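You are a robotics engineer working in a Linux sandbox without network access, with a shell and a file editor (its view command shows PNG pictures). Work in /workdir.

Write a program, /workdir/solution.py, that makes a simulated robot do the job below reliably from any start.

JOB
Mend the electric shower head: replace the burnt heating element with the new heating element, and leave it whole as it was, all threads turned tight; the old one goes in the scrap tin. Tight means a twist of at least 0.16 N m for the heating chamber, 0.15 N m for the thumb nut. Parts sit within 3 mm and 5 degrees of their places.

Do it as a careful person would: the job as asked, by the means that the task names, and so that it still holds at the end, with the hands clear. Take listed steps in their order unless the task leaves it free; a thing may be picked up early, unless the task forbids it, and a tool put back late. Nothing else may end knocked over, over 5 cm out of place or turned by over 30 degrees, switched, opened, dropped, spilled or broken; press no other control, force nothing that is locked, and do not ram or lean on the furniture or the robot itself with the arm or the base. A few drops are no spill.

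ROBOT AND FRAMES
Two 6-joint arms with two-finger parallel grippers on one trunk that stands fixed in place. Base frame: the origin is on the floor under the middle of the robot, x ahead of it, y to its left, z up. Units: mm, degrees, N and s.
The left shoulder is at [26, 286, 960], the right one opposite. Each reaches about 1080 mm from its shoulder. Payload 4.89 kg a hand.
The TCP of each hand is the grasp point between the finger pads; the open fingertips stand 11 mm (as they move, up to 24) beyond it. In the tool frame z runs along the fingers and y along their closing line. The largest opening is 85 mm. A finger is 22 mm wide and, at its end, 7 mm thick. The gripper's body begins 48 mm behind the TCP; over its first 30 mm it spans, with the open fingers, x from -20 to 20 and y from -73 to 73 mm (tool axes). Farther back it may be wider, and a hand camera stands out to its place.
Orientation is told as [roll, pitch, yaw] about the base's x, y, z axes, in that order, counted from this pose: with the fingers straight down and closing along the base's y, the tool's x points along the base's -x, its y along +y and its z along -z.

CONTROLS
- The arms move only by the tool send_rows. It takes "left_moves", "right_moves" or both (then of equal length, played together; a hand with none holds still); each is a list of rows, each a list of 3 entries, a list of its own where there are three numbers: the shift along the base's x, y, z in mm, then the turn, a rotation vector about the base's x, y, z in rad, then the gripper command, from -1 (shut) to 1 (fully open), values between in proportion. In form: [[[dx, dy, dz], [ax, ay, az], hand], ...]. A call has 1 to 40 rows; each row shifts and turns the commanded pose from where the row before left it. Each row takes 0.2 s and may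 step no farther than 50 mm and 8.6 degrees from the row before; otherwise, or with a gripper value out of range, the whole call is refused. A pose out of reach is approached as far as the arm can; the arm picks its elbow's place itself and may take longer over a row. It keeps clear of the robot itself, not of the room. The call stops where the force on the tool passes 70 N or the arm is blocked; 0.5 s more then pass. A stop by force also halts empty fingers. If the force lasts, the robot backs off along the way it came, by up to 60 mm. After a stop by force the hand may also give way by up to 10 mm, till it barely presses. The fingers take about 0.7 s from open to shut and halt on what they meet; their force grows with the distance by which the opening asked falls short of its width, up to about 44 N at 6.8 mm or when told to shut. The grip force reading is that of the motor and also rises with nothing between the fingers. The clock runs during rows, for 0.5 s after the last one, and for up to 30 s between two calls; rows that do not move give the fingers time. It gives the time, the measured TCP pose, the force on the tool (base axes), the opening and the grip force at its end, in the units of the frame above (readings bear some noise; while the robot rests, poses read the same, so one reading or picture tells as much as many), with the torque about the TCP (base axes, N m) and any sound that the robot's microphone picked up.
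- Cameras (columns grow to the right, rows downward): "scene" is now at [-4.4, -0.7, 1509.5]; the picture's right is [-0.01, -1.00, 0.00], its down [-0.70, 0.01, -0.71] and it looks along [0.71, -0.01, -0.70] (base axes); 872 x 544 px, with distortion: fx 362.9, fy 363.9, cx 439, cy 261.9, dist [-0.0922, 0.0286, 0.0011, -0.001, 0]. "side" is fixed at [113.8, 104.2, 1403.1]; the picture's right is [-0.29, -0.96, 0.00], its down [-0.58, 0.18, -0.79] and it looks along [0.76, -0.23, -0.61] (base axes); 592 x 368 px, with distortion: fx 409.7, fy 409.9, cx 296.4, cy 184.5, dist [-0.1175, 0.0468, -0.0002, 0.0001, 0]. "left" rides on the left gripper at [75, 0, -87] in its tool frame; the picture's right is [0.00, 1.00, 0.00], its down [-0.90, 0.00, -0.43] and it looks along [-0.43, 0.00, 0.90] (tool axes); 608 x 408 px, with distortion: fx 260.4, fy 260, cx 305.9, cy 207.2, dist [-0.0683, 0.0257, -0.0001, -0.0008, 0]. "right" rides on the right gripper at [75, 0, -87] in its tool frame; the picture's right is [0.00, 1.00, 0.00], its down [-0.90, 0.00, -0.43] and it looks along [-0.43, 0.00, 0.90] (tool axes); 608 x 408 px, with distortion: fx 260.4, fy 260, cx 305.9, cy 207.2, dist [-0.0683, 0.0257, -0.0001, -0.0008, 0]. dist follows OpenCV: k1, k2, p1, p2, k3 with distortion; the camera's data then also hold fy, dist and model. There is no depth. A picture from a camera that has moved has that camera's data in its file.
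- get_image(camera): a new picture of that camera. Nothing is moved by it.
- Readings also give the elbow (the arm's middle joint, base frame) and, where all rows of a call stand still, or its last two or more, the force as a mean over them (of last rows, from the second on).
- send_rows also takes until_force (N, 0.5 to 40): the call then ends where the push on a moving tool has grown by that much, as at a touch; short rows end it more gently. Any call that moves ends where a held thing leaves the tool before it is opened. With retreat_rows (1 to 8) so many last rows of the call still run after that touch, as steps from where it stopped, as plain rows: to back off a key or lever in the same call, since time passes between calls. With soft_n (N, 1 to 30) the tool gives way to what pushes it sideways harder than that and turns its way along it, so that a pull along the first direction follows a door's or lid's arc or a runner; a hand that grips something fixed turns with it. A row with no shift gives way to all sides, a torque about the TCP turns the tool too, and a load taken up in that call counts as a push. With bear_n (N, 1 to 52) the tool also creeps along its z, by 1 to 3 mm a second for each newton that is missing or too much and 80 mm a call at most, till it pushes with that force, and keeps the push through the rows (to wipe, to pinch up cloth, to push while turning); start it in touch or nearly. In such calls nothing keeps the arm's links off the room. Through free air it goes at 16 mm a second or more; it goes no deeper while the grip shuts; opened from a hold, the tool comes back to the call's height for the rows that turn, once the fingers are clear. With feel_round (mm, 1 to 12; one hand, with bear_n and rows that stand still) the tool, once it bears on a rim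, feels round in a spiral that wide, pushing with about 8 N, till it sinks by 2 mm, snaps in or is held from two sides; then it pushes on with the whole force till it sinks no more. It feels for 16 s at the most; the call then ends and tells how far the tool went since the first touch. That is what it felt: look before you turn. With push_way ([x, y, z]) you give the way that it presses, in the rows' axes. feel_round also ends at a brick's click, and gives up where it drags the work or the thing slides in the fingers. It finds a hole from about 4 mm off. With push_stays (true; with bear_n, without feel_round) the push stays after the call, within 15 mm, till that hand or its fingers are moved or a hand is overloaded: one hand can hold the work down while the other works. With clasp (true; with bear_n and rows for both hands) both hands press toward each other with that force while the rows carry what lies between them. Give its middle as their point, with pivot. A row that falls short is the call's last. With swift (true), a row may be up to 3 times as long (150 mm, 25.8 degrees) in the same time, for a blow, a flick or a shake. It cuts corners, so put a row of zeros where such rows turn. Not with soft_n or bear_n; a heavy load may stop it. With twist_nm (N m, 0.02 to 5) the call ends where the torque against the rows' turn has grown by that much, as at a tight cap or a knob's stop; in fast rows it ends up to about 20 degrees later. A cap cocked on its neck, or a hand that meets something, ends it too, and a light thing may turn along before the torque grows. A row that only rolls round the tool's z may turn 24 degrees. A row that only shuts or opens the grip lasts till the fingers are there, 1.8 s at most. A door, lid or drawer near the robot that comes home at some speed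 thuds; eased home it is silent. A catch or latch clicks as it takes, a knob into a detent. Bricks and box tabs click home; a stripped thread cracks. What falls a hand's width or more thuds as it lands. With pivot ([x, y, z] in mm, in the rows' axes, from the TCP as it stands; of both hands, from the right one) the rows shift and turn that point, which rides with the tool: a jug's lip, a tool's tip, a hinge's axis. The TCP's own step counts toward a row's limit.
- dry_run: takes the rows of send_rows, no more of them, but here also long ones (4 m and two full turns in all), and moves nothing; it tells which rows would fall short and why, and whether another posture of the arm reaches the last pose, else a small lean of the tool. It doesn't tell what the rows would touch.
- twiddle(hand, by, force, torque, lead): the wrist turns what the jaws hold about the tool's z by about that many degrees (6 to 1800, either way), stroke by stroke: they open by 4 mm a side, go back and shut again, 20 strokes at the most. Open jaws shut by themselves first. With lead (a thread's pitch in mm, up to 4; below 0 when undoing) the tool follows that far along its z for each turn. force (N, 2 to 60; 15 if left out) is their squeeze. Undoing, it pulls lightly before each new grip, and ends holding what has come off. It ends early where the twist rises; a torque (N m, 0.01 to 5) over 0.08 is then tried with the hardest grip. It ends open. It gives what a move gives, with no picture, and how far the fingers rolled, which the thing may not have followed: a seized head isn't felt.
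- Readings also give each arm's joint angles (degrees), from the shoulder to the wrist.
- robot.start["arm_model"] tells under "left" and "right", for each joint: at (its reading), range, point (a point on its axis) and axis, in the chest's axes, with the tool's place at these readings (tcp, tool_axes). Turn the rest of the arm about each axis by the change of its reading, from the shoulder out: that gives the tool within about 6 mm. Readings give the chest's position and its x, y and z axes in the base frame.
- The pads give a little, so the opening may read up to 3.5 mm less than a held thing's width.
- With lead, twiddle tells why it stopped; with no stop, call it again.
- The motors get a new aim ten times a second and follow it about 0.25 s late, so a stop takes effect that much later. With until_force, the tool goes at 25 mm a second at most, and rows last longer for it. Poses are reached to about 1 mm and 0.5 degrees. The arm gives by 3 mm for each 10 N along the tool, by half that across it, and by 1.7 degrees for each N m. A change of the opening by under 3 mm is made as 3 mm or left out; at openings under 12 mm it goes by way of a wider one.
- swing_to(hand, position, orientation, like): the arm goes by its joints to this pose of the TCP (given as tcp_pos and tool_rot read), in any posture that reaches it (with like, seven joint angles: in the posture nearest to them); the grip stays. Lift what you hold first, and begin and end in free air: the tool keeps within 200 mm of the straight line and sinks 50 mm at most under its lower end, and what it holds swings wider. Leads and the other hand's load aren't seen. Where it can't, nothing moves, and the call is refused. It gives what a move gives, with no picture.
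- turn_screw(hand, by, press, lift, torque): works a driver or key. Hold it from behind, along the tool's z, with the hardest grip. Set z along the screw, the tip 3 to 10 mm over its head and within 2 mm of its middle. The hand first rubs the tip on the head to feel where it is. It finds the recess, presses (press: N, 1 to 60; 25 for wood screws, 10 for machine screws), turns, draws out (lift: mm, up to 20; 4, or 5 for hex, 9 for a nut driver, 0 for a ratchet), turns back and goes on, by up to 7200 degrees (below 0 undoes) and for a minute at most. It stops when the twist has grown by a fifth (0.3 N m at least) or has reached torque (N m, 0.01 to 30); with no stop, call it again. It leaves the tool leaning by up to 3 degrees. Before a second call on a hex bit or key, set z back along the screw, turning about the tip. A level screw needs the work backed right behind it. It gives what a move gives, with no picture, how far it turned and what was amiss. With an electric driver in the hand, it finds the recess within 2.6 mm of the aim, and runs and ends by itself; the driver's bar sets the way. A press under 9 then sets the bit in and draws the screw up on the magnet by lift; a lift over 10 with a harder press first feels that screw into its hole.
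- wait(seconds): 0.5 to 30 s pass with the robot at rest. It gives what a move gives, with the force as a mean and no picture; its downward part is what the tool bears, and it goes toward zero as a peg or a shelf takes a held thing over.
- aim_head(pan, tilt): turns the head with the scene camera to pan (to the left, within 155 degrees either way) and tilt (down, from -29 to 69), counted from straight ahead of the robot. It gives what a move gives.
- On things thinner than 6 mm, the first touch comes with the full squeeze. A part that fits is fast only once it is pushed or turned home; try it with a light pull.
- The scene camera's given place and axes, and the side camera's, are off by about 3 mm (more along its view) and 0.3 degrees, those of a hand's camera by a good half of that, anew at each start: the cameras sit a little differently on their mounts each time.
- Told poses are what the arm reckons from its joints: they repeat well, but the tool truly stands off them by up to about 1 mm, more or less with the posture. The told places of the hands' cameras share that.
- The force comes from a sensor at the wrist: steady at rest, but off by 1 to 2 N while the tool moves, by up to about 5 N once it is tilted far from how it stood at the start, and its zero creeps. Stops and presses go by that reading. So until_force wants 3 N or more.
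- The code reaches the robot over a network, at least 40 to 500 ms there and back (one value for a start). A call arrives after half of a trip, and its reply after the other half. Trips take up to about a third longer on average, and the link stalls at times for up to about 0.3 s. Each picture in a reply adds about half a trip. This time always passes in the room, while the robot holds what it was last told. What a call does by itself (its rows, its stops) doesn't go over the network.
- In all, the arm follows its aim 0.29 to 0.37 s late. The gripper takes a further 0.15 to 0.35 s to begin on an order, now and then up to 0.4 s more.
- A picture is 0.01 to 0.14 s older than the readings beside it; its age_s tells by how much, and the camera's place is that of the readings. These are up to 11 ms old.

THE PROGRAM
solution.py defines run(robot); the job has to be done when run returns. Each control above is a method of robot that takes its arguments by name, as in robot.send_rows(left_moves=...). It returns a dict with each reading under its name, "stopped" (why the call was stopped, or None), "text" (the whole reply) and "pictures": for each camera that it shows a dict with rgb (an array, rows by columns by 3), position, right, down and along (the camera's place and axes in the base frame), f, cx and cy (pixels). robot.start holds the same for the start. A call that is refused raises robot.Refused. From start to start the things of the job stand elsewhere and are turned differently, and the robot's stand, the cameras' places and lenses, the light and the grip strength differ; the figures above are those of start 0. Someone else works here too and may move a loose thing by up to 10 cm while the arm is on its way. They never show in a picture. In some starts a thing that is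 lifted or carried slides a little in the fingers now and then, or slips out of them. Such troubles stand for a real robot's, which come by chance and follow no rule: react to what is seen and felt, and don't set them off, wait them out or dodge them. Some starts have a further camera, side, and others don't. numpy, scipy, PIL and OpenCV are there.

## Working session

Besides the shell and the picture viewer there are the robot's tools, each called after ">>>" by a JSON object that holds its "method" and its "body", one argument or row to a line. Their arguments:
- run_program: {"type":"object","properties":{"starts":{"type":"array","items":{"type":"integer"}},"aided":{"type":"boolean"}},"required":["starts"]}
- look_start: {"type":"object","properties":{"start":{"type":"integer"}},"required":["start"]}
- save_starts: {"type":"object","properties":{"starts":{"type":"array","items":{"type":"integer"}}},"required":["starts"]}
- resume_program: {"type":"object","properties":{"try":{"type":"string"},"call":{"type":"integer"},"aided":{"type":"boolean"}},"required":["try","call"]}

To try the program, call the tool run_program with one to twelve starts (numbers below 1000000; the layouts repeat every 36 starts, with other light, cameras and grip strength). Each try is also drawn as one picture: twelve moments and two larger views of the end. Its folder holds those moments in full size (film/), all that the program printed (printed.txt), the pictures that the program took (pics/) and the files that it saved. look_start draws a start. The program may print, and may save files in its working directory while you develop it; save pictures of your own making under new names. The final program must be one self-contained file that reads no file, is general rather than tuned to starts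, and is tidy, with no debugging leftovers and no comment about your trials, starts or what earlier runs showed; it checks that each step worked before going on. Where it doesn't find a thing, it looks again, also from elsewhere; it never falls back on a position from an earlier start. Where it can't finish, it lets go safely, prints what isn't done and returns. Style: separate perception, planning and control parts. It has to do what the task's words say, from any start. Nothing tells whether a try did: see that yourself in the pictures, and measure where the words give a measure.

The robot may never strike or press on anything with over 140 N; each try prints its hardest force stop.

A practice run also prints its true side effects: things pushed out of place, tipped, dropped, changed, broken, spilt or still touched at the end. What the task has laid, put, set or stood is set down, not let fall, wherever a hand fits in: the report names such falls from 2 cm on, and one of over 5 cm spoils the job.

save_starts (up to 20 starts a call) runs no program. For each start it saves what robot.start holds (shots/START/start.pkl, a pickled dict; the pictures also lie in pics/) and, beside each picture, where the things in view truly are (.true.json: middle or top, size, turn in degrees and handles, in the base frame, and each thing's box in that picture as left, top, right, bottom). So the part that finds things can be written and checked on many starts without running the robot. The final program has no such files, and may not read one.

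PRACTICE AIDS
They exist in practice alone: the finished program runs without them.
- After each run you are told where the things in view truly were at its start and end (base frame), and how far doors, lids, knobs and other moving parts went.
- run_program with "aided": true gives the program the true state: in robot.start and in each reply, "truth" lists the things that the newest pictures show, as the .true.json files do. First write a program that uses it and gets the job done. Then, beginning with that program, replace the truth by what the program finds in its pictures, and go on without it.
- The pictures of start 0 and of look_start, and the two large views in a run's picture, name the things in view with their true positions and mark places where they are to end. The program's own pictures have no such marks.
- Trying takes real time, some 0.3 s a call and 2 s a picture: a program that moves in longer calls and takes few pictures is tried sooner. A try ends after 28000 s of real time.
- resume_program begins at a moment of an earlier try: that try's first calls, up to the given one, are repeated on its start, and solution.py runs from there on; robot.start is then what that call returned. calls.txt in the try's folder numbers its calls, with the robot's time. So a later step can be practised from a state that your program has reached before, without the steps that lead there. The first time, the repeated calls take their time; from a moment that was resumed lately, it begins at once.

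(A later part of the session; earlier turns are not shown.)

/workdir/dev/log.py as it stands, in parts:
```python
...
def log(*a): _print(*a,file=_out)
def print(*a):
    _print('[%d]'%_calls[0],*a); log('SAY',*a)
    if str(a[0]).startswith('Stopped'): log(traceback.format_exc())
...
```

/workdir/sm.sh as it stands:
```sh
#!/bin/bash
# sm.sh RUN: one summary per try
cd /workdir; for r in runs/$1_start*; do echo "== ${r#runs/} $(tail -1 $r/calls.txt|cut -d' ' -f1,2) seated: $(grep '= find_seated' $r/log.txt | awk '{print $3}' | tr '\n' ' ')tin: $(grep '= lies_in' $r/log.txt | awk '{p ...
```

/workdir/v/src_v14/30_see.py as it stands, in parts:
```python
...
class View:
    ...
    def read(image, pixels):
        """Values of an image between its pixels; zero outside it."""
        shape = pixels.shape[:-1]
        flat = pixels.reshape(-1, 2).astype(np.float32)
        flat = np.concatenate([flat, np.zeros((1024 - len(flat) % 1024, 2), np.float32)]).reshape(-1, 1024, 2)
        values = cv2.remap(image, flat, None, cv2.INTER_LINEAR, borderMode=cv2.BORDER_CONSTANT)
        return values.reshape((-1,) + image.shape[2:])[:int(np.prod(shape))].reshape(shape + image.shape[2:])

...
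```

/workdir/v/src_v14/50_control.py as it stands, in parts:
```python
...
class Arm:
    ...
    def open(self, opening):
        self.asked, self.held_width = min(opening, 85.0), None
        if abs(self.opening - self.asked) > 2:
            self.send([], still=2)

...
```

>>> {"method": "run_program", "body": {
  "starts": [624,625,626,627,628,629,630,631,632,633,634,635]
}}

```text
start 624: the program ran to its end; ended at 884 s after 382 calls; force stops 0; side effects: none; picture: runs/042_start624/film.png
truly, at the start (base frame, mm): shower body middle [832.0, -116.0, 765.0], turned -82.0 degrees; spray face middle [834.0, -132.0, 814.0], turned -82.0 degrees; seal ring middle [834.0, -132.0, 842.0], turned -82.0 degrees; new heating element middle [627.0, 113.0, 775.0], turned -50.0 degrees; thumb nut middle [834.0, -132.0, 853.0], turned -82.0 degrees; scrap tin top [999.0, -231.0, 744.0], turned -67.0 degrees; spares block middle [627.0, 113.0, 750.0], turned -50.0 degrees; woven napkin middle [570.0, 460.0, 768.0], its own corners [[625.0, 475.0, 765.0], [527.0, 453.0, 740.0], [583.0, 377.0, 740.0], [668.0, 491.0, 740.0]], 23% lying open
truly, at the end (base frame, mm): shower body middle [830.0, -117.0, 765.0], turned -82.0 degrees; spray face middle [832.0, -133.0, 814.0], turned -107.0 degrees; seal ring middle [832.0, -133.0, 842.0], turned -97.0 degrees; new heating element middle [832.0, -134.0, 780.0], turned -81.0 degrees; heating chamber middle [832.0, -134.0, 804.0], turned 30.0 degrees; thumb nut middle [832.0, -134.0, 853.0], turned 128.0 degrees; burnt heating element middle [977.0, -193.0, 756.0], turned -69.0 degrees; scrap tin top [998.0, -231.0, 744.0], turned -67.0 degrees; scrap tin middle [998.0, -231.0, 756.0],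 turned -67.0 degrees; woven napkin middle [570.0, 460.0, 768.0], its own corners [[625.0, 475.0, 765.0], [527.0, 453.0, 740.0], [583.0, 377.0, 740.0], [668.0, 491.0, 740.0]], 23% lying open; leaflet middle [1004.0, 130.0, 873.0], turned -53.0 degrees; spares block middle [627.0, 113.0, 750.0], turned -50.0 degrees

start 625: the program ran to its end; ended at 825 s after 383 calls; force stops 0; side effects: none; picture: runs/042_start625/film.png
truly, at the start (base frame, mm): shower body middle [755.0, -125.0, 765.0], turned -29.0 degrees; spray face middle [770.0, -133.0, 814.0], turned -29.0 degrees; seal ring middle [770.0, -133.0, 842.0], turned -29.0 degrees; new heating element middle [632.0, 117.0, 775.0], turned -72.0 degrees; thumb nut middle [770.0, -133.0, 853.0], turned -29.0 degrees; scrap tin top [1021.0, -224.0, 744.0], turned -55.0 degrees; spares block middle [632.0, 117.0, 750.0], turned -72.0 degrees; woven napkin middle [570.0, 460.0, 768.0], its own corners [[625.0, 475.0, 765.0], [527.0, 453.0, 740.0], [583.0, 377.0, 740.0], [668.0, 491.0, 740.0]], 23% lying open
truly, at the end (base frame, mm): shower body middle [755.0, -125.0, 765.0], turned -29.0 degrees; spray face middle [770.0, -133.0, 814.0], turned -40.0 degrees; seal ring middle [769.0, -132.0, 842.0], turned -43.0 degrees; new heating element middle [770.0, -133.0, 780.0], turned -27.0 degrees; heating chamber middle [770.0, -133.0, 804.0], turned -9.0 degrees; thumb nut middle [770.0, -133.0, 853.0], turned -76.0 degrees; burnt heating element middle [993.0, -193.0, 756.0], turned -62.0 degrees; scrap tin top [1021.0, -224.0, 744.0], turned -55.0 degrees; woven napkin middle [570.0, 460.0, 768.0], its own corners [[625.0, 475.0, 765.0], [527.0, 453.0, 740.0], [583.0,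 377.0, 740.0], [668.0, 491.0, 740.0]], 23% lying open; scrap tin middle [1021.0, -224.0, 756.0], turned -55.0 degrees; leaflet middle [976.0, 126.0, 873.0], turned -38.0 degrees; spares block middle [632.0, 117.0, 750.0], turned -72.0 degrees

start 626: the program ran to its end; ended at 831 s after 387 calls; force stops 0; side effects: none; picture: runs/042_start626/film.png
truly, at the start (base frame, mm): shower body middle [837.0, -203.0, 765.0], turned -11.0 degrees; spray face middle [854.0, -206.0, 814.0], turned -11.0 degrees; seal ring middle [854.0, -206.0, 842.0], turned -11.0 degrees; new heating element middle [671.0, 108.0, 775.0], turned -54.0 degrees; thumb nut middle [854.0, -206.0, 853.0], turned -11.0 degrees; scrap tin top [1070.0, -241.0, 744.0], turned -25.0 degrees; spares block middle [671.0, 108.0, 750.0], turned -54.0 degrees; woven napkin middle [640.0, 460.0, 768.0], its own corners [[696.0, 475.0, 765.0], [598.0, 453.0, 740.0], [654.0, 377.0, 740.0], [738.0, 491.0, 740.0]], 23% lying open
truly, at the end (base frame, mm): shower body middle [838.0, -202.0, 765.0], turned -12.0 degrees; spray face middle [854.0, -205.0, 814.0], turned -21.0 degrees; seal ring middle [854.0, -206.0, 842.0], turned -27.0 degrees; new heating element middle [854.0, -206.0, 780.0], turned -11.0 degrees; heating chamber middle [854.0, -206.0, 804.0], turned -23.0 degrees; thumb nut middle [854.0, -206.0, 853.0], turned -77.0 degrees; burnt heating element middle [1044.0, -231.0, 757.0], turned -27.0 degrees; scrap tin top [1070.0, -242.0, 744.0], turned -25.0 degrees; scrap tin middle [1070.0, -242.0, 756.0], turned -25.0 degrees; woven napkin middle [640.0, 460.0, 768.0], its own corners [[696.0, 475.0, 765.0], [598.0, 453.0, 740.0], [654.0, 377.0,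 740.0], [738.0, 491.0, 740.0]], 23% lying open; leaflet middle [1067.0, 120.0, 873.0], turned -44.0 degrees; spares block middle [670.0, 108.0, 750.0], turned -54.0 degrees
[265] Setback: the sieve disc was not where it had been.

start 627: the program ran to its end; ended at 790 s after 364 calls; force stops 0; side effects: none; picture: runs/042_start627/film.png
truly, at the start (base frame, mm): shower body middle [706.0, -31.0, 765.0], turned -12.0 degrees; spray face middle [722.0, -34.0, 814.0], turned -12.0 degrees; seal ring middle [722.0, -34.0, 842.0], turned -12.0 degrees; new heating element middle [589.0, 113.0, 775.0], turned -36.0 degrees; thumb nut middle [722.0, -34.0, 853.0], turned -12.0 degrees; scrap tin top [1004.0, -253.0, 744.0], turned -39.0 degrees; spares block middle [589.0, 113.0, 750.0], turned -36.0 degrees
truly, at the end (base frame, mm): shower body middle [705.0, -31.0, 765.0], turned -12.0 degrees; spray face middle [722.0, -34.0, 814.0], turned -18.0 degrees; seal ring middle [722.0, -34.0, 842.0], turned -22.0 degrees; new heating element middle [721.0, -34.0, 780.0], turned -11.0 degrees; heating chamber middle [721.0, -34.0, 804.0], turned 114.0 degrees; thumb nut middle [721.0, -34.0, 853.0], turned 119.0 degrees; burnt heating element middle [970.0, -227.0, 756.0], turned 138.0 degrees; scrap tin top [1004.0, -254.0, 744.0], turned -39.0 degrees; spares block middle [589.0, 113.0, 750.0], turned -35.0 degrees; woven napkin middle [570.0, 460.0, 768.0], its own corners [[625.0, 475.0, 765.0], [527.0, 453.0, 740.0], [583.0, 377.0, 740.0], [668.0, 491.0, 740.0]], 23% lying open; leaflet middle [999.0, 135.0, 873.0], turned -41.0 degrees; scrap tin middle [1004.0, -254.0, 756.0], turned -39.0 degrees

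start 628: the program ran to its end; ended at 773 s after 381 calls; force stops 0; side effects: none; picture: runs/042_start628/film.png
truly, at the start (base frame, mm): shower body middle [605.0, -501.0, 765.0], turned -86.0 degrees; spray face middle [606.0, -518.0, 814.0], turned -86.0 degrees; seal ring middle [606.0, -518.0, 842.0], turned -86.0 degrees; new heating element middle [547.0, -252.0, 775.0], turned -85.0 degrees; thumb nut middle [606.0, -518.0, 853.0], turned -86.0 degrees; scrap tin top [601.0, -761.0, 744.0], turned -83.0 degrees; spares block middle [547.0, -252.0, 750.0], turned -85.0 degrees; woven napkin middle [778.0, 23.0, 768.0], its own corners [[828.0, -6.0, 765.0], [743.0, 48.0, 740.0], [729.0, -45.0, 740.0], [869.0, -24.0, 740.0]], 23% lying open
truly, at the end (base frame, mm): shower body middle [602.0, -501.0, 765.0], turned -86.0 degrees; spray face middle [603.0, -517.0, 814.0], turned -95.0 degrees; seal ring middle [603.0, -517.0, 842.0], turned -92.0 degrees; new heating element middle [603.0, -518.0, 780.0], turned -85.0 degrees; heating chamber middle [603.0, -518.0, 804.0], turned -31.0 degrees; thumb nut middle [603.0, -518.0, 853.0], turned 146.0 degrees; burnt heating element middle [585.0, -734.0, 757.0], turned -81.0 degrees; scrap tin top [601.0, -761.0, 744.0], turned -83.0 degrees; leaflet middle [841.0, -490.0, 873.0], turned -75.0 degrees; scrap tin middle [601.0, -761.0, 756.0], turned -83.0 degrees; spares block middle [547.0, -252.0, 750.0], turned -85.0 degrees

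start 629: the program ran to its end; ended at 779 s after 393 calls; force stops 0; side effects: none; picture: runs/042_start629/film.png
truly, at the start (base frame, mm): shower body middle [801.0, -77.0, 765.0], turned 22.0 degrees; spray face middle [817.0, -71.0, 814.0], turned 22.0 degrees; seal ring middle [817.0, -71.0, 842.0], turned 22.0 degrees; new heating element middle [609.0, 105.0, 775.0], turned -36.0 degrees; thumb nut middle [817.0, -71.0, 853.0], turned 22.0 degrees; scrap tin top [1019.0, -235.0, 744.0], turned -72.0 degrees; spares block middle [609.0, 105.0, 750.0], turned -36.0 degrees; woven napkin middle [570.0, 460.0, 768.0], its own corners [[625.0, 475.0, 765.0], [527.0, 453.0, 740.0], [583.0, 377.0, 740.0], [668.0, 491.0, 740.0]], 23% lying open
truly, at the end (base frame, mm): shower body middle [800.0, -75.0, 765.0], turned 21.0 degrees; spray face middle [816.0, -69.0, 814.0], turned 15.0 degrees; seal ring middle [815.0, -69.0, 842.0], turned 12.0 degrees; new heating element middle [816.0, -69.0, 780.0], turned 24.0 degrees; heating chamber middle [816.0, -69.0, 804.0], turned 32.0 degrees; thumb nut middle [816.0, -69.0, 853.0], turned 140.0 degrees; burnt heating element middle [1013.0, -250.0, 757.0], turned 111.0 degrees; scrap tin top [1019.0, -235.0, 744.0], turned -72.0 degrees; leaflet middle [986.0, 120.0, 873.0], turned -46.0 degrees; woven napkin middle [570.0, 460.0, 768.0], its own corners [[625.0, 475.0, 765.0], [527.0, 453.0, 740.0], [583.0, 377.0, 740.0], [668.0, 491.0, 740.0]], 23% lying open; scrap tin middle [1019.0, -235.0, 756.0], turned -72.0 degrees; spares block middle [609.0, 105.0, 750.0], turned -36.0 degrees

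start 630: the program ran to its end; ended at 742 s after 378 calls; force stops 0; side effects: none; picture: runs/042_start630/film.png
truly, at the start (base frame, mm): shower body middle [786.0, -200.0, 765.0], turned -121.0 degrees; spray face middle [778.0, -214.0, 814.0], turned -121.0 degrees; seal ring middle [778.0, -214.0, 842.0], turned -121.0 degrees; new heating element middle [658.0, 26.0, 775.0], turned -64.0 degrees; thumb nut middle [778.0, -214.0, 853.0], turned -121.0 degrees; scrap tin top [1035.0, -362.0, 744.0], turned -34.0 degrees; spares block middle [658.0, 26.0, 750.0], turned -64.0 degrees; woven napkin middle [605.0, 354.0, 768.0], its own corners [[661.0, 369.0, 765.0], [562.0, 347.0, 740.0], [618.0, 271.0, 740.0], [703.0, 385.0, 740.0]], 23% lying open
truly, at the end (base frame, mm): shower body middle [784.0, -199.0, 765.0], turned -123.0 degrees; spray face middle [776.0, -213.0, 814.0], turned -132.0 degrees; seal ring middle [775.0, -213.0, 842.0], turned -135.0 degrees; new heating element middle [775.0, -213.0, 780.0], turned -123.0 degrees; heating chamber middle [775.0, -213.0, 804.0], turned -27.0 degrees; thumb nut middle [775.0, -213.0, 853.0], turned 112.0 degrees; burnt heating element middle [1027.0, -365.0, 757.0], turned 136.0 degrees; scrap tin top [1035.0, -362.0, 744.0], turned -34.0 degrees; spares block middle [658.0, 26.0, 750.0], turned -64.0 degrees; woven napkin middle [605.0, 354.0, 768.0], its own corners [[661.0, 369.0, 765.0], [562.0, 347.0, 740.0], [618.0, 271.0, 740.0], [703.0, 385.0, 740.0]], 23% lying open; scrap tin middle [1035.0, -362.0, 756.0], turned -34.0 degrees; leaflet middle [1018.0, 50.0, 873.0], turned -52.0 degrees
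[260] Setback: the sieve disc was not where it had been.

start 631: the program ran to its end; ended at 780 s after 401 calls; force stops 0; side effects: none; picture: runs/042_start631/film.png
truly, at the start (base frame, mm): shower body middle [827.0, -54.0, 765.0], turned -6.0 degrees; spray face middle [844.0, -56.0, 814.0], turned -6.0 degrees; seal ring middle [844.0, -56.0, 842.0], turned -6.0 degrees; new heating element middle [616.0, 112.0, 775.0], turned -44.0 degrees; thumb nut middle [844.0, -56.0, 853.0], turned -6.0 degrees; scrap tin top [1010.0, -217.0, 744.0], turned -58.0 degrees; spares block middle [616.0, 112.0, 750.0], turned -44.0 degrees; woven napkin middle [570.0, 460.0, 768.0], its own corners [[625.0, 475.0, 765.0], [527.0, 453.0, 740.0], [583.0, 377.0, 740.0], [668.0, 491.0, 740.0]], 23% lying open; leaflet middle [984.0, 142.0, 873.0], turned -41.0 degrees
truly, at the end (base frame, mm): shower body middle [828.0, -51.0, 765.0], turned -5.0 degrees; spray face middle [845.0, -54.0, 814.0], turned 159.0 degrees; seal ring middle [844.0, -52.0, 842.0], turned -9.0 degrees; new heating element middle [844.0, -53.0, 780.0], turned -5.0 degrees; heating chamber middle [844.0, -53.0, 804.0], turned -20.0 degrees; thumb nut middle [844.0, -53.0, 853.0], turned 108.0 degrees; burnt heating element middle [979.0, -193.0, 757.0], turned 126.0 degrees; scrap tin top [1010.0, -217.0, 744.0], turned -58.0 degrees; leaflet middle [984.0, 142.0, 873.0], turned -41.0 degrees; scrap tin middle [1010.0, -217.0, 756.0], turned -58.0 degrees; woven napkin middle [570.0, 460.0, 768.0], its own corners [[625.0, 475.0, 765.0], [527.0, 453.0, 740.0], [583.0, 377.0, 740.0], [668.0, 491.0, 740.0]], 23% lying open; spares block middle [616.0, 111.0, 750.0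], turned -44.0 degrees
[282] Setback: the spray face was not where it had been.

start 632: the program ran to its end; ended at 818 s after 378 calls; force stops 0; side effects: none; picture: runs/042_start632/film.png
truly, at the start (base frame, mm): shower body middle [809.0, 12.0, 765.0], turned 4.0 degrees; spray face middle [825.0, 13.0, 814.0], turned 4.0 degrees; seal ring middle [825.0, 13.0, 842.0], turned 4.0 degrees; new heating element middle [637.0, 167.0, 775.0], turned -49.0 degrees; thumb nut middle [825.0, 13.0, 853.0], turned 4.0 degrees; scrap tin top [1033.0, -208.0, 744.0], turned -39.0 degrees; spares block middle [637.0, 167.0, 750.0], turned -49.0 degrees; woven napkin middle [605.0, 496.0, 768.0], its own corners [[661.0, 510.0, 765.0], [562.0, 488.0, 740.0], [618.0, 413.0, 740.0], [703.0, 526.0, 740.0]], 23% lying open
truly, at the end (base frame, mm): shower body middle [809.0, 9.0, 765.0], turned 3.0 degrees; spray face middle [825.0, 10.0, 814.0], turned -6.0 degrees; seal ring middle [825.0, 11.0, 842.0], turned -11.0 degrees; new heating element middle [825.0, 10.0, 780.0], turned 1.0 degrees; heating chamber middle [825.0, 10.0, 804.0], turned -90.0 degrees; thumb nut middle [825.0, 10.0, 853.0], turned 119.0 degrees; burnt heating element middle [995.0, -185.0, 757.0], turned -39.0 degrees; scrap tin top [1033.0, -208.0, 744.0], turned -39.0 degrees; leaflet middle [1035.0, 159.0, 873.0], turned -48.0 degrees; spares block middle [637.0, 167.0, 750.0], turned -49.0 degrees; woven napkin middle [605.0, 496.0, 768.0], its own corners [[661.0, 510.0, 765.0], [562.0, 488.0, 740.0], [618.0, 413.0, 740.0], [703.0, 526.0, 740.0]], 23% lying open; scrap tin middle [1033.0, -208.0, 756.0], turned -39.0 degrees

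start 633: the program ran to its end; ended at 842 s after 379 calls; force stops 0; side effects: none; picture: runs/042_start633/film.png
truly, at the start (base frame, mm): shower body middle [810.0, -169.0, 765.0], turned -36.0 degrees; spray face middle [823.0, -179.0, 814.0], turned -36.0 degrees; seal ring middle [823.0, -179.0, 842.0], turned -36.0 degrees; new heating element middle [604.0, 173.0, 775.0], turned -42.0 degrees; thumb nut middle [823.0, -179.0, 853.0], turned -36.0 degrees; scrap tin top [1004.0, -174.0, 744.0], turned -38.0 degrees; spares block middle [604.0, 173.0, 750.0], turned -42.0 degrees
truly, at the end (base frame, mm): shower body middle [809.0, -170.0, 765.0], turned -36.0 degrees; spray face middle [822.0, -180.0, 814.0], turned -42.0 degrees; seal ring middle [822.0, -179.0, 842.0], turned -34.0 degrees; new heating element middle [822.0, -180.0, 780.0], turned -37.0 degrees; heating chamber middle [822.0, -180.0, 804.0], turned -37.0 degrees; thumb nut middle [822.0, -180.0, 853.0], turned -21.0 degrees; burnt heating element middle [996.0, -175.0, 757.0], turned 137.0 degrees; scrap tin top [1004.0, -174.0, 744.0], turned -38.0 degrees; scrap tin middle [1004.0, -174.0, 756.0], turned -38.0 degrees; woven napkin middle [570.0, 531.0, 768.0], its own corners [[625.0, 546.0, 765.0], [527.0, 523.0, 740.0], [583.0, 448.0, 740.0], [668.0, 562.0, 740.0]], 23% lying open; spares block middle [604.0, 173.0, 750.0], turned -42.0 degrees; leaflet middle [975.0, 224.0, 873.0], turned -52.0 degrees

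start 634: the program ran to its end; ended at 910 s after 412 calls; force stops 0; side effects: none; picture: runs/042_start634/film.png
truly, at the start (base frame, mm): shower body middle [770.0, -223.0, 765.0], turned -54.0 degrees; spray face middle [779.0, -236.0, 814.0], turned -54.0 degrees; seal ring middle [779.0, -236.0, 842.0], turned -54.0 degrees; new heating element middle [609.0, 102.0, 775.0], turned -69.0 degrees; thumb nut middle [779.0, -236.0, 853.0], turned -54.0 degrees; scrap tin top [988.0, -243.0, 744.0], turned -60.0 degrees; spares block middle [609.0, 102.0, 750.0], turned -69.0 degrees
truly, at the end (base frame, mm): shower body middle [767.0, -226.0, 765.0], turned -55.0 degrees; spray face middle [777.0, -239.0, 814.0], turned -67.0 degrees; seal ring middle [777.0, -239.0, 842.0], turned -63.0 degrees; new heating element middle [776.0, -239.0, 780.0], turned -56.0 degrees; heating chamber middle [776.0, -239.0, 804.0], turned 6.0 degrees; thumb nut middle [776.0, -239.0, 853.0], turned 72.0 degrees; burnt heating element middle [978.0, -220.0, 757.0], turned -71.0 degrees; scrap tin top [987.0, -243.0, 744.0], turned -60.0 degrees; scrap tin middle [987.0, -243.0, 756.0], turned -60.0 degrees; woven napkin middle [570.0, 460.0, 768.0], its own corners [[625.0, 475.0, 765.0], [527.0, 453.0, 740.0], [583.0, 377.0, 740.0], [668.0, 491.0, 740.0]], 23% lying open
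[270] Setback: the sieve disc was not where it had been.

start 635: the program ran to its end; ended at 801 s after 390 calls; force stops 0; side effects: none; picture: runs/042_start635/film.png
truly, at the start (base frame, mm): shower body middle [833.0, -126.0, 765.0], turned -14.0 degrees; spray face middle [849.0, -130.0, 814.0], turned -14.0 degrees; seal ring middle [849.0, -130.0, 842.0], turned -14.0 degrees; new heating element middle [665.0, 82.0, 775.0], turned -34.0 degrees; thumb nut middle [849.0, -130.0, 853.0], turned -14.0 degrees; scrap tin top [1011.0, -265.0, 744.0], turned -35.0 degrees; spares block middle [665.0, 82.0, 750.0], turned -34.0 degrees; woven napkin middle [605.0, 425.0, 768.0], its own corners [[661.0, 440.0, 765.0], [562.0, 417.0, 740.0], [618.0, 342.0, 740.0], [703.0, 456.0, 740.0]], 23% lying open
truly, at the end (base frame, mm): shower body middle [833.0, -127.0, 765.0], turned -15.0 degrees; spray face middle [849.0, -132.0, 814.0], turned -23.0 degrees; seal ring middle [848.0, -132.0, 842.0], turned -28.0 degrees; new heating element middle [849.0, -131.0, 780.0], turned -16.0 degrees; heating chamber middle [849.0, -131.0, 804.0], turned -43.0 degrees; thumb nut middle [849.0, -131.0, 853.0], turned -77.0 degrees; burnt heating element middle [980.0, -240.0, 756.0], turned 134.0 degrees; scrap tin top [1011.0, -265.0, 744.0], turned -35.0 degrees; scrap tin middle [1011.0, -265.0, 756.0], turned -35.0 degrees; leaflet middle [1017.0, 118.0, 873.0], turned -34.0 degrees; woven napkin middle [605.0, 425.0, 768.0], its own corners [[661.0, 440.0, 765.0], [562.0, 417.0, 740.0], [618.0, 342.0, 740.0], [703.0, 456.0, 740.0]], 23% lying open; spares block middle [665.0, 82.0, 750.0], turned -34.0 degrees
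```

```bash
cd /workdir; ./sm.sh 042; cat /tmp/fz2.out /tmp/fz5.out | cut -c1-330 | grep -v "^warn"; grep -n "face:" runs/042_start631/log.txt | grep -E "pick_up|put_on|lay_aside" | cut -c1-170 | head -50
```

```text
== 042_start624 382 883.9 seated: 0.4 -0.0 1.2 0.4 0.9 -0.9 tin: T None:  wind 0 pecks 7 nut T0.33 n9; chamber T0.26 n4;  pop,snap, 0say 0stop
== 042_start625 383 824.7 seated: 0.3 0.3 0.8 0.2 1.1 0.9 tin: T None:  wind 2 pecks 6 nut T0.33 n14; chamber T0.28 n4;  pop,snap, 0say 0stop
== 042_start626 387 830.9 seated: 1.6 0.4 1.2 0.5 -0.5 -0.5 tin: T None: near, wind 0 pecks 6 nut T0.28 n17; chamber T0.26 n6;  pop,snap, 1say 0stop
== 042_start627 364 789.5 seated: 0.1 0.0 0.7 0.3 -0.3 0.9 tin: T None:  wind 0 pecks 6 nut T0.27 n13; chamber T0.29 n6;  pop,snap, 0say 0stop
== 042_start628 381 773.0 seated: -0.1 0.2 0.7 0.1 0.6 -0.7 tin: T None:  wind 3 pecks 6 nut T0.27 n12; chamber T0.28 n5;  pop,snap, 0say 0stop
== 042_start629 393 779.3 seated: 1.6 0.1 0.8 0.2 -0.4 -0.1 tin: T None:  wind 2 pecks 8 nut T0.33 n16; chamber T0.30 n5;  pop,snap, 0say 0stop
== 042_start630 378 742.4 seated: 1.3 -0.1 0.9 0.9 -0.3 -2.7 tin: T None: near, wind 0 pecks 6 nut T0.24 n13; chamber T0.27 n5;  pop,snap, 1say 0stop
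== 042_start631 401 780.0 seated: 1.4 0.2 1.7 0.1 0.3 0.5 tin: T None: near, wind 0 pecks 11 nut T0.27 n14; chamber T0.24 n5;  pop,snap, 1say 0stop
== 042_start632 378 818.0 seated: -0.6 -0.3 0.8 0.1 1.1 0.1 tin: T None:  wind 3 pecks 6 nut T0.26 n12; chamber T0.31 n5;  pop,snap, 0say 0stop
== 042_start633 379 841.9 seated: 0.2 -0.5 0.7 0.1 -0.8 0.2 tin: T None:  wind 0 pecks 6 nut T0.39 n10; chamber T0.28 n5;  pop,snap, 0say 0stop
== 042_start634 412 910.3 seated: 1.1 -0.3 0.8 -0.1 -1.2 None -1.5 tin: T None: near,seat, wind 3 pecks 6 nut T0.30 n12; chamber T0.26 n5;  pop,snap, 1say 0stop
== 042_start635 390 801.3 seated: 0.0 0.1 0.9 0.3 -1.2 -0.7 tin: T None:  wind 5 pecks 7 nut T0.34 n16; chamber T0.27 n4;  pop,snap, 0say 0stop
      2 FAIL     121 ok        27 warn 
FAIL 3144 L1 -45 [ -78. -728.] [ 458. -285.] -11 7s 862 slip heating chamber [886.  14.] lying 90 | STOP right out of reach @chamber:pick_up/close_on | the fingers met something over the heating chamber. @chamber:pick_up/close_on | Stopped: the fingers met something over the heating chamber. @chambe
FAIL 3248 L27 -90 [  23. -728.] [ 586. -343.] -69 19s 459 carried 15 mm -1 deg | slip thumb nut [ 332. -477.] lying 90 | right has no free way. @nut:pick_up/over_part/hover/pose_over/release_head/go_left | right has no free way. @get_clear/release_head/go_left | Stopped: right has no free way. @get_
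      4 FAIL      68 ok        28 warn 
FAIL 3337 L20  4s 781 slip heating chamber at -79 lying True way 270 | slip: drew 30 mm 0 deg
FAIL 3347 L30  4s 690 slip heating chamber at -50 lying True way 270 | slip: drew 33 mm 0 deg | STOP right out of reach @chamber:pick_up/close_on | the fingers met something over the heating chamber. @chamber:pick_up/close_on | Stopped: the fingers met something over the heating chamber. @chamber:pi
FAIL 3390 L25  4s 768 slip heating chamber at -120 lying True way 270 | slip: drew 44 mm 0 deg | STOP right out of reach @chamber:pick_up/close_on | the fingers met something over the heating chamber. @chamber:pick_up/close_on | Stopped: the fingers met something over the heating chamber. @chamber:p
FAIL 3393 L28  13s 847 slip heating chamber at 43 lying True way 270 | Stopped: left cannot reach the shower head's pipe. @chamber:pick_up/over_part/hover/pose_over/shift_head_from/shift_head/go
128:107 228 face:lay_aside R n14 d[-24.0,-204.3,-112.0] g0 > p[821.2,-259.4,820.4] y92 F[1.3,-1.0,-0.7] T0.00 w28.8
129:108 229 face:lay_aside R n1 d[-0.3,-0.3,1.3] g0 > p[821.2,-259.5,822.3] y92 F[0.9,-0.6,-0.5] T0.00 w28.8
130:109 PIC d022 right face:lay_aside
132:110 232 face:lay_aside R n12 d[-0.2,-0.6,-29.3] g0 unti=3.5 > p[820.8,-259.2,801.3] y92 F[1.7,-0.6,0.4] T0.01 w28.8 TOUCH
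133:111 234 face:lay_aside/let_go R n2 g45 > p[820.7,-259.2,801.3] y92 F[1.2,-1.1,0.3] T0.00 w44.9
134:112 234 face:lay_aside/let_go/rise R n2 d[0.0,0.0,38.7] g45 > p[820.4,-259.4,839.8] y92 F[1.1,-1.0,-0.2] T0.00 w44.4
135:113 PIC d023 right face:lay_aside
328:276 547 face:pick_up R n2 g53 > p[845.2,-53.5,897.7] y86 F[1.9,-1.0,-1.2] T-0.01 w52.8
329:277 550 face:pick_up/over_part/hover R n10 d[-24.1,-205.7,-58.0] g53 > p[821.0,-259.2,839.9] y86 F[1.2,-1.5,-0.2] T-0.01 w52.8
330:278 PIC d045 right face:pick_up/over_part/hover
332:279 553 face:pick_up/over_part/seek_part/seek R n12 d[-29.4,-6.2,120.0] w[0,0,-74] g53 > p[791.2,-265.7,959.8] y12 F[1.2,-1.2,-0.9] T-0.01 w52.8
333:280 PIC d046 right face:pick_up/over_part/seek_part/seek
335:281 556 face:pick_up/over_part/seek_part/seek/find R n11 d[69.5,46.4,0.0] w[0,0,-70] g53 > p[861.7,-218.4,960.0] y-58 F[0.8,-1.1,-1.0] T-0.02 w52.8
336:282 PIC d047 right face:pick_up/over_part/seek_part/seek/find
339:283 559 face:pick_up/over_part/hover R n9 d[15.3,-25.4,-120.0] w[0,0,30] g53 > p[876.9,-244.1,839.8] y-28 F[1.2,-1.5,-0.5] T0.00 w52.8
340:284 PIC d048 right face:pick_up/over_part/hover
342:285 562 face:pick_up/close_on R n8 d[-0.1,-0.0,-37.5] g53 unti=8.0 > p[876.8,-244.2,801.6] y-28 F[0.8,-1.4,0.0] T0.01 w52.8
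343:286 563 face:pick_up/close_on R n2 g0 > p[876.8,-244.3,801.8] y-28 F[1.1,-1.4,0.4] T0.00 w28.8
344:287 565 face:pick_up R n3 d[0.0,0.0,16.0] g0 > p[876.8,-244.4,818.2] y-28 F[1.5,-1.2,-1.7] T-0.01 w28.8
345:288 571 face:put_on/over_head R n27 d[-31.4,191.9,115.3] w[0,0,175] g0 > p[844.0,-52.3,932.8] y147 F[1.2,-0.9,-1.7] T0.00 w28.8
346:289 572 face:put_on/over_head R n1 d[0.8,-0.5,1.0] g0 > p[845.0,-52.5,933.6] y147 F[0.9,-1.5,-1.5] T0.00 w28.8
347:290 PIC d049 right face:put_on/over_head
350:291 573 face:put_on/lower_into_place R n3 g0 > p[845.1,-52.4,933.9] y147 F[0.8,-1.7,-1.4] T0.01 w28.8
351:292 575 face:put_on/lower_into_place R n8 d[0.5,-0.5,-38.3] g0 unti=6.0 > p[845.6,-53.3,896.0] y147 F[1.8,-0.7,-0.9] T0.01 w28.8
352:293 576 face:put_on/lower_into_place R n1 d[0.0,0.0,-5.0] g0 > p[846.1,-53.6,891.1] y147 F[2.2,-0.9,-0.9] T0.00 w28.8
353:294 580 face:put_on/lower_into_place R n20 d[0.0,0.0,-48.0] g0 unti=4.0 > p[845.8,-53.6,852.3] y147 F[1.2,-0.8,-0.5] T0.01 w28.8 TOUCH
354:295 582 face:put_on/leave_fitted/let_go R n2 g45 > p[845.8,-53.5,852.3] y147 F[1.3,-0.9,-0.4] T0.01 w44.9
355:296 583 face:put_on/leave_fitted/let_go/rise R n3 d[0.0,0.0,45.7] g45 > p[846.0,-53.3,897.6] y147 F[1.1,-1.3,-0.4] T-0.01 w44.9
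356:297 PIC d050 right face:put_on/leave_fitted/see_seated
```

View /workdir/runs/042_start631/film.png

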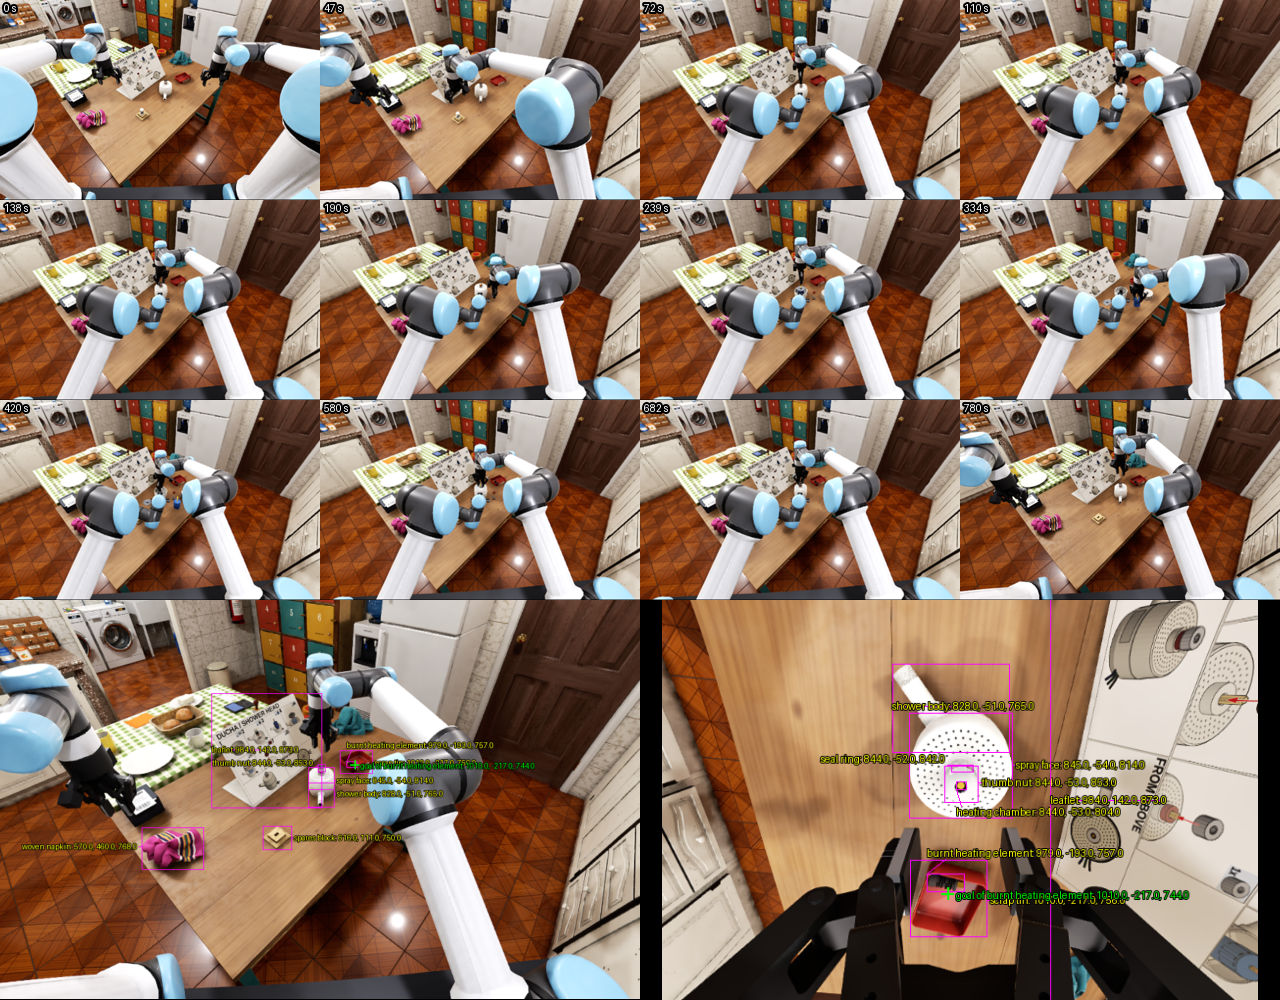

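```bash
cd /workdir && python3 - <<'E'
import glob,re,numpy as np
n=0
for f in sorted(glob.glob('runs/0*/log.txt')):
    L=open(f).read().split('\n'); head=None; full=any('survey' in l for l in L[:5]); n+=full
    if not full: continue
    for i,l in enumerate(L):
        m=re.search(r'= calibrate Spot\(([-\d.]+),([-\d.]+)',l)
        if m: head=np.array([float(m.group(1)),float(m.group(2))])
        if 'SAY' in l and 'slipped out' in l:
            p=[x for x in L[max(0,i-4):i] if ' > p[' in x][-1]
            pos=np.array(eval(re.search(r'p(\[.*?\])',p).group(1))); d=re.search(r' d(\[.*?\])',p)
            print(f.split('/')[1],p.split()[0],p.split()[2],p.split()[4],d and d.group(1),'off %.0f z %.0f'%(np.linalg.norm(pos[:2]-head) if head is not None else -1,pos[2]-740),'FAIL' if any('SAY Stopped' in x for x in L) else 'ok')
print(n,'full logged runs')
E
```

```text
022_start19 234 chamber:put_on/over_head/_go2 n19 [131.3,95.6,65.1] off 182 z 167 ok
022_start4 158 chamber:take_off/rise n4 [0.0,0.0,46.4] off 1 z 148 FAIL
025_start316 105 face:lay_aside n14 [48.0,-204.0,-112.0] off 210 z 81 ok
025_start317 270 disc:put_on/over_head n10 [132.5,72.8,116.8] off 151 z 163 ok
026_start421 121 disc:lay_aside n13 [-179.5,-59.7,-112.0] off 189 z 52 ok
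026_start421 134 disc:lay_aside n22 [249.9,-264.4,4.1] off 187 z 133 ok
026_start421 252 chamber:put_on/over_head n29 [252.6,24.1,65.5] off 253 z 205 ok
027_start442 366 ring:g/g/put_on/over_head/_go2 n11 [119.7,71.0,115.9] off 141 z 158 FAIL
029_start460 284 face:pick_up n3 [0.0,0.0,16.0] off 210 z 78 ok
029_start464 340 nut:g/g/put_on/over_head/_go2 n11 [-12.0,166.0,115.6] off 163 z 158 ok
029_start467 301 face:g/g/put_on/over_head/_go2 n11 [-96.8,157.6,116.0] off 138 z 195 ok
029_start467 417 nut:_lay4/g/g/_lay2/lay_aside/_go2 n23 [-254.7,59.4,-2.2] off 229 z 42 ok
029_start467 658 nut:_lay4/g/g/_lay2/lay_aside/_go2 n23 [-375.5,106.2,-3.3] off 158 z 168 ok
030_start461 81 nut:_lay4/g/g/_lay2/lay_aside/_go2 n13 [47.8,-95.9,-112.0] off 90 z 159 FAIL
030_start520 102 face:take_off/rise n6 [0.0,0.0,69.6] off 1 z 182 ok
030_start522 283 face:g/g/put_on/over_head/_go2 n10 [-143.6,23.8,116.2] off 148 z 195 ok
030_start522 299 face:_lay4/g/g/_lay2/lay_aside/_go2 n26 [-408.2,174.8,4.2] off 295 z 207 ok
033_start444 96 ring:_lay4/g/g/_lay2/lay_aside/_go2 n5 [0.0,0.0,-112.0] off 111 z 80 ok
034_start609 279 face:put_on/over_head n12 [-97.7,192.7,115.5] off 168 z 194 ok
034_start611 284 face:put_on/over_head n11 [-96.1,156.7,115.7] off 184 z 86 ok
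038_start740 323 disc:put_on/over_head n14 [147.7,-238.1,115.7] off 171 z 162 ok
041_start618 162 chamber:lay_aside n1 [-1.5,1.8,0.2] off 342 z 85 ok
180 full logged runs
```

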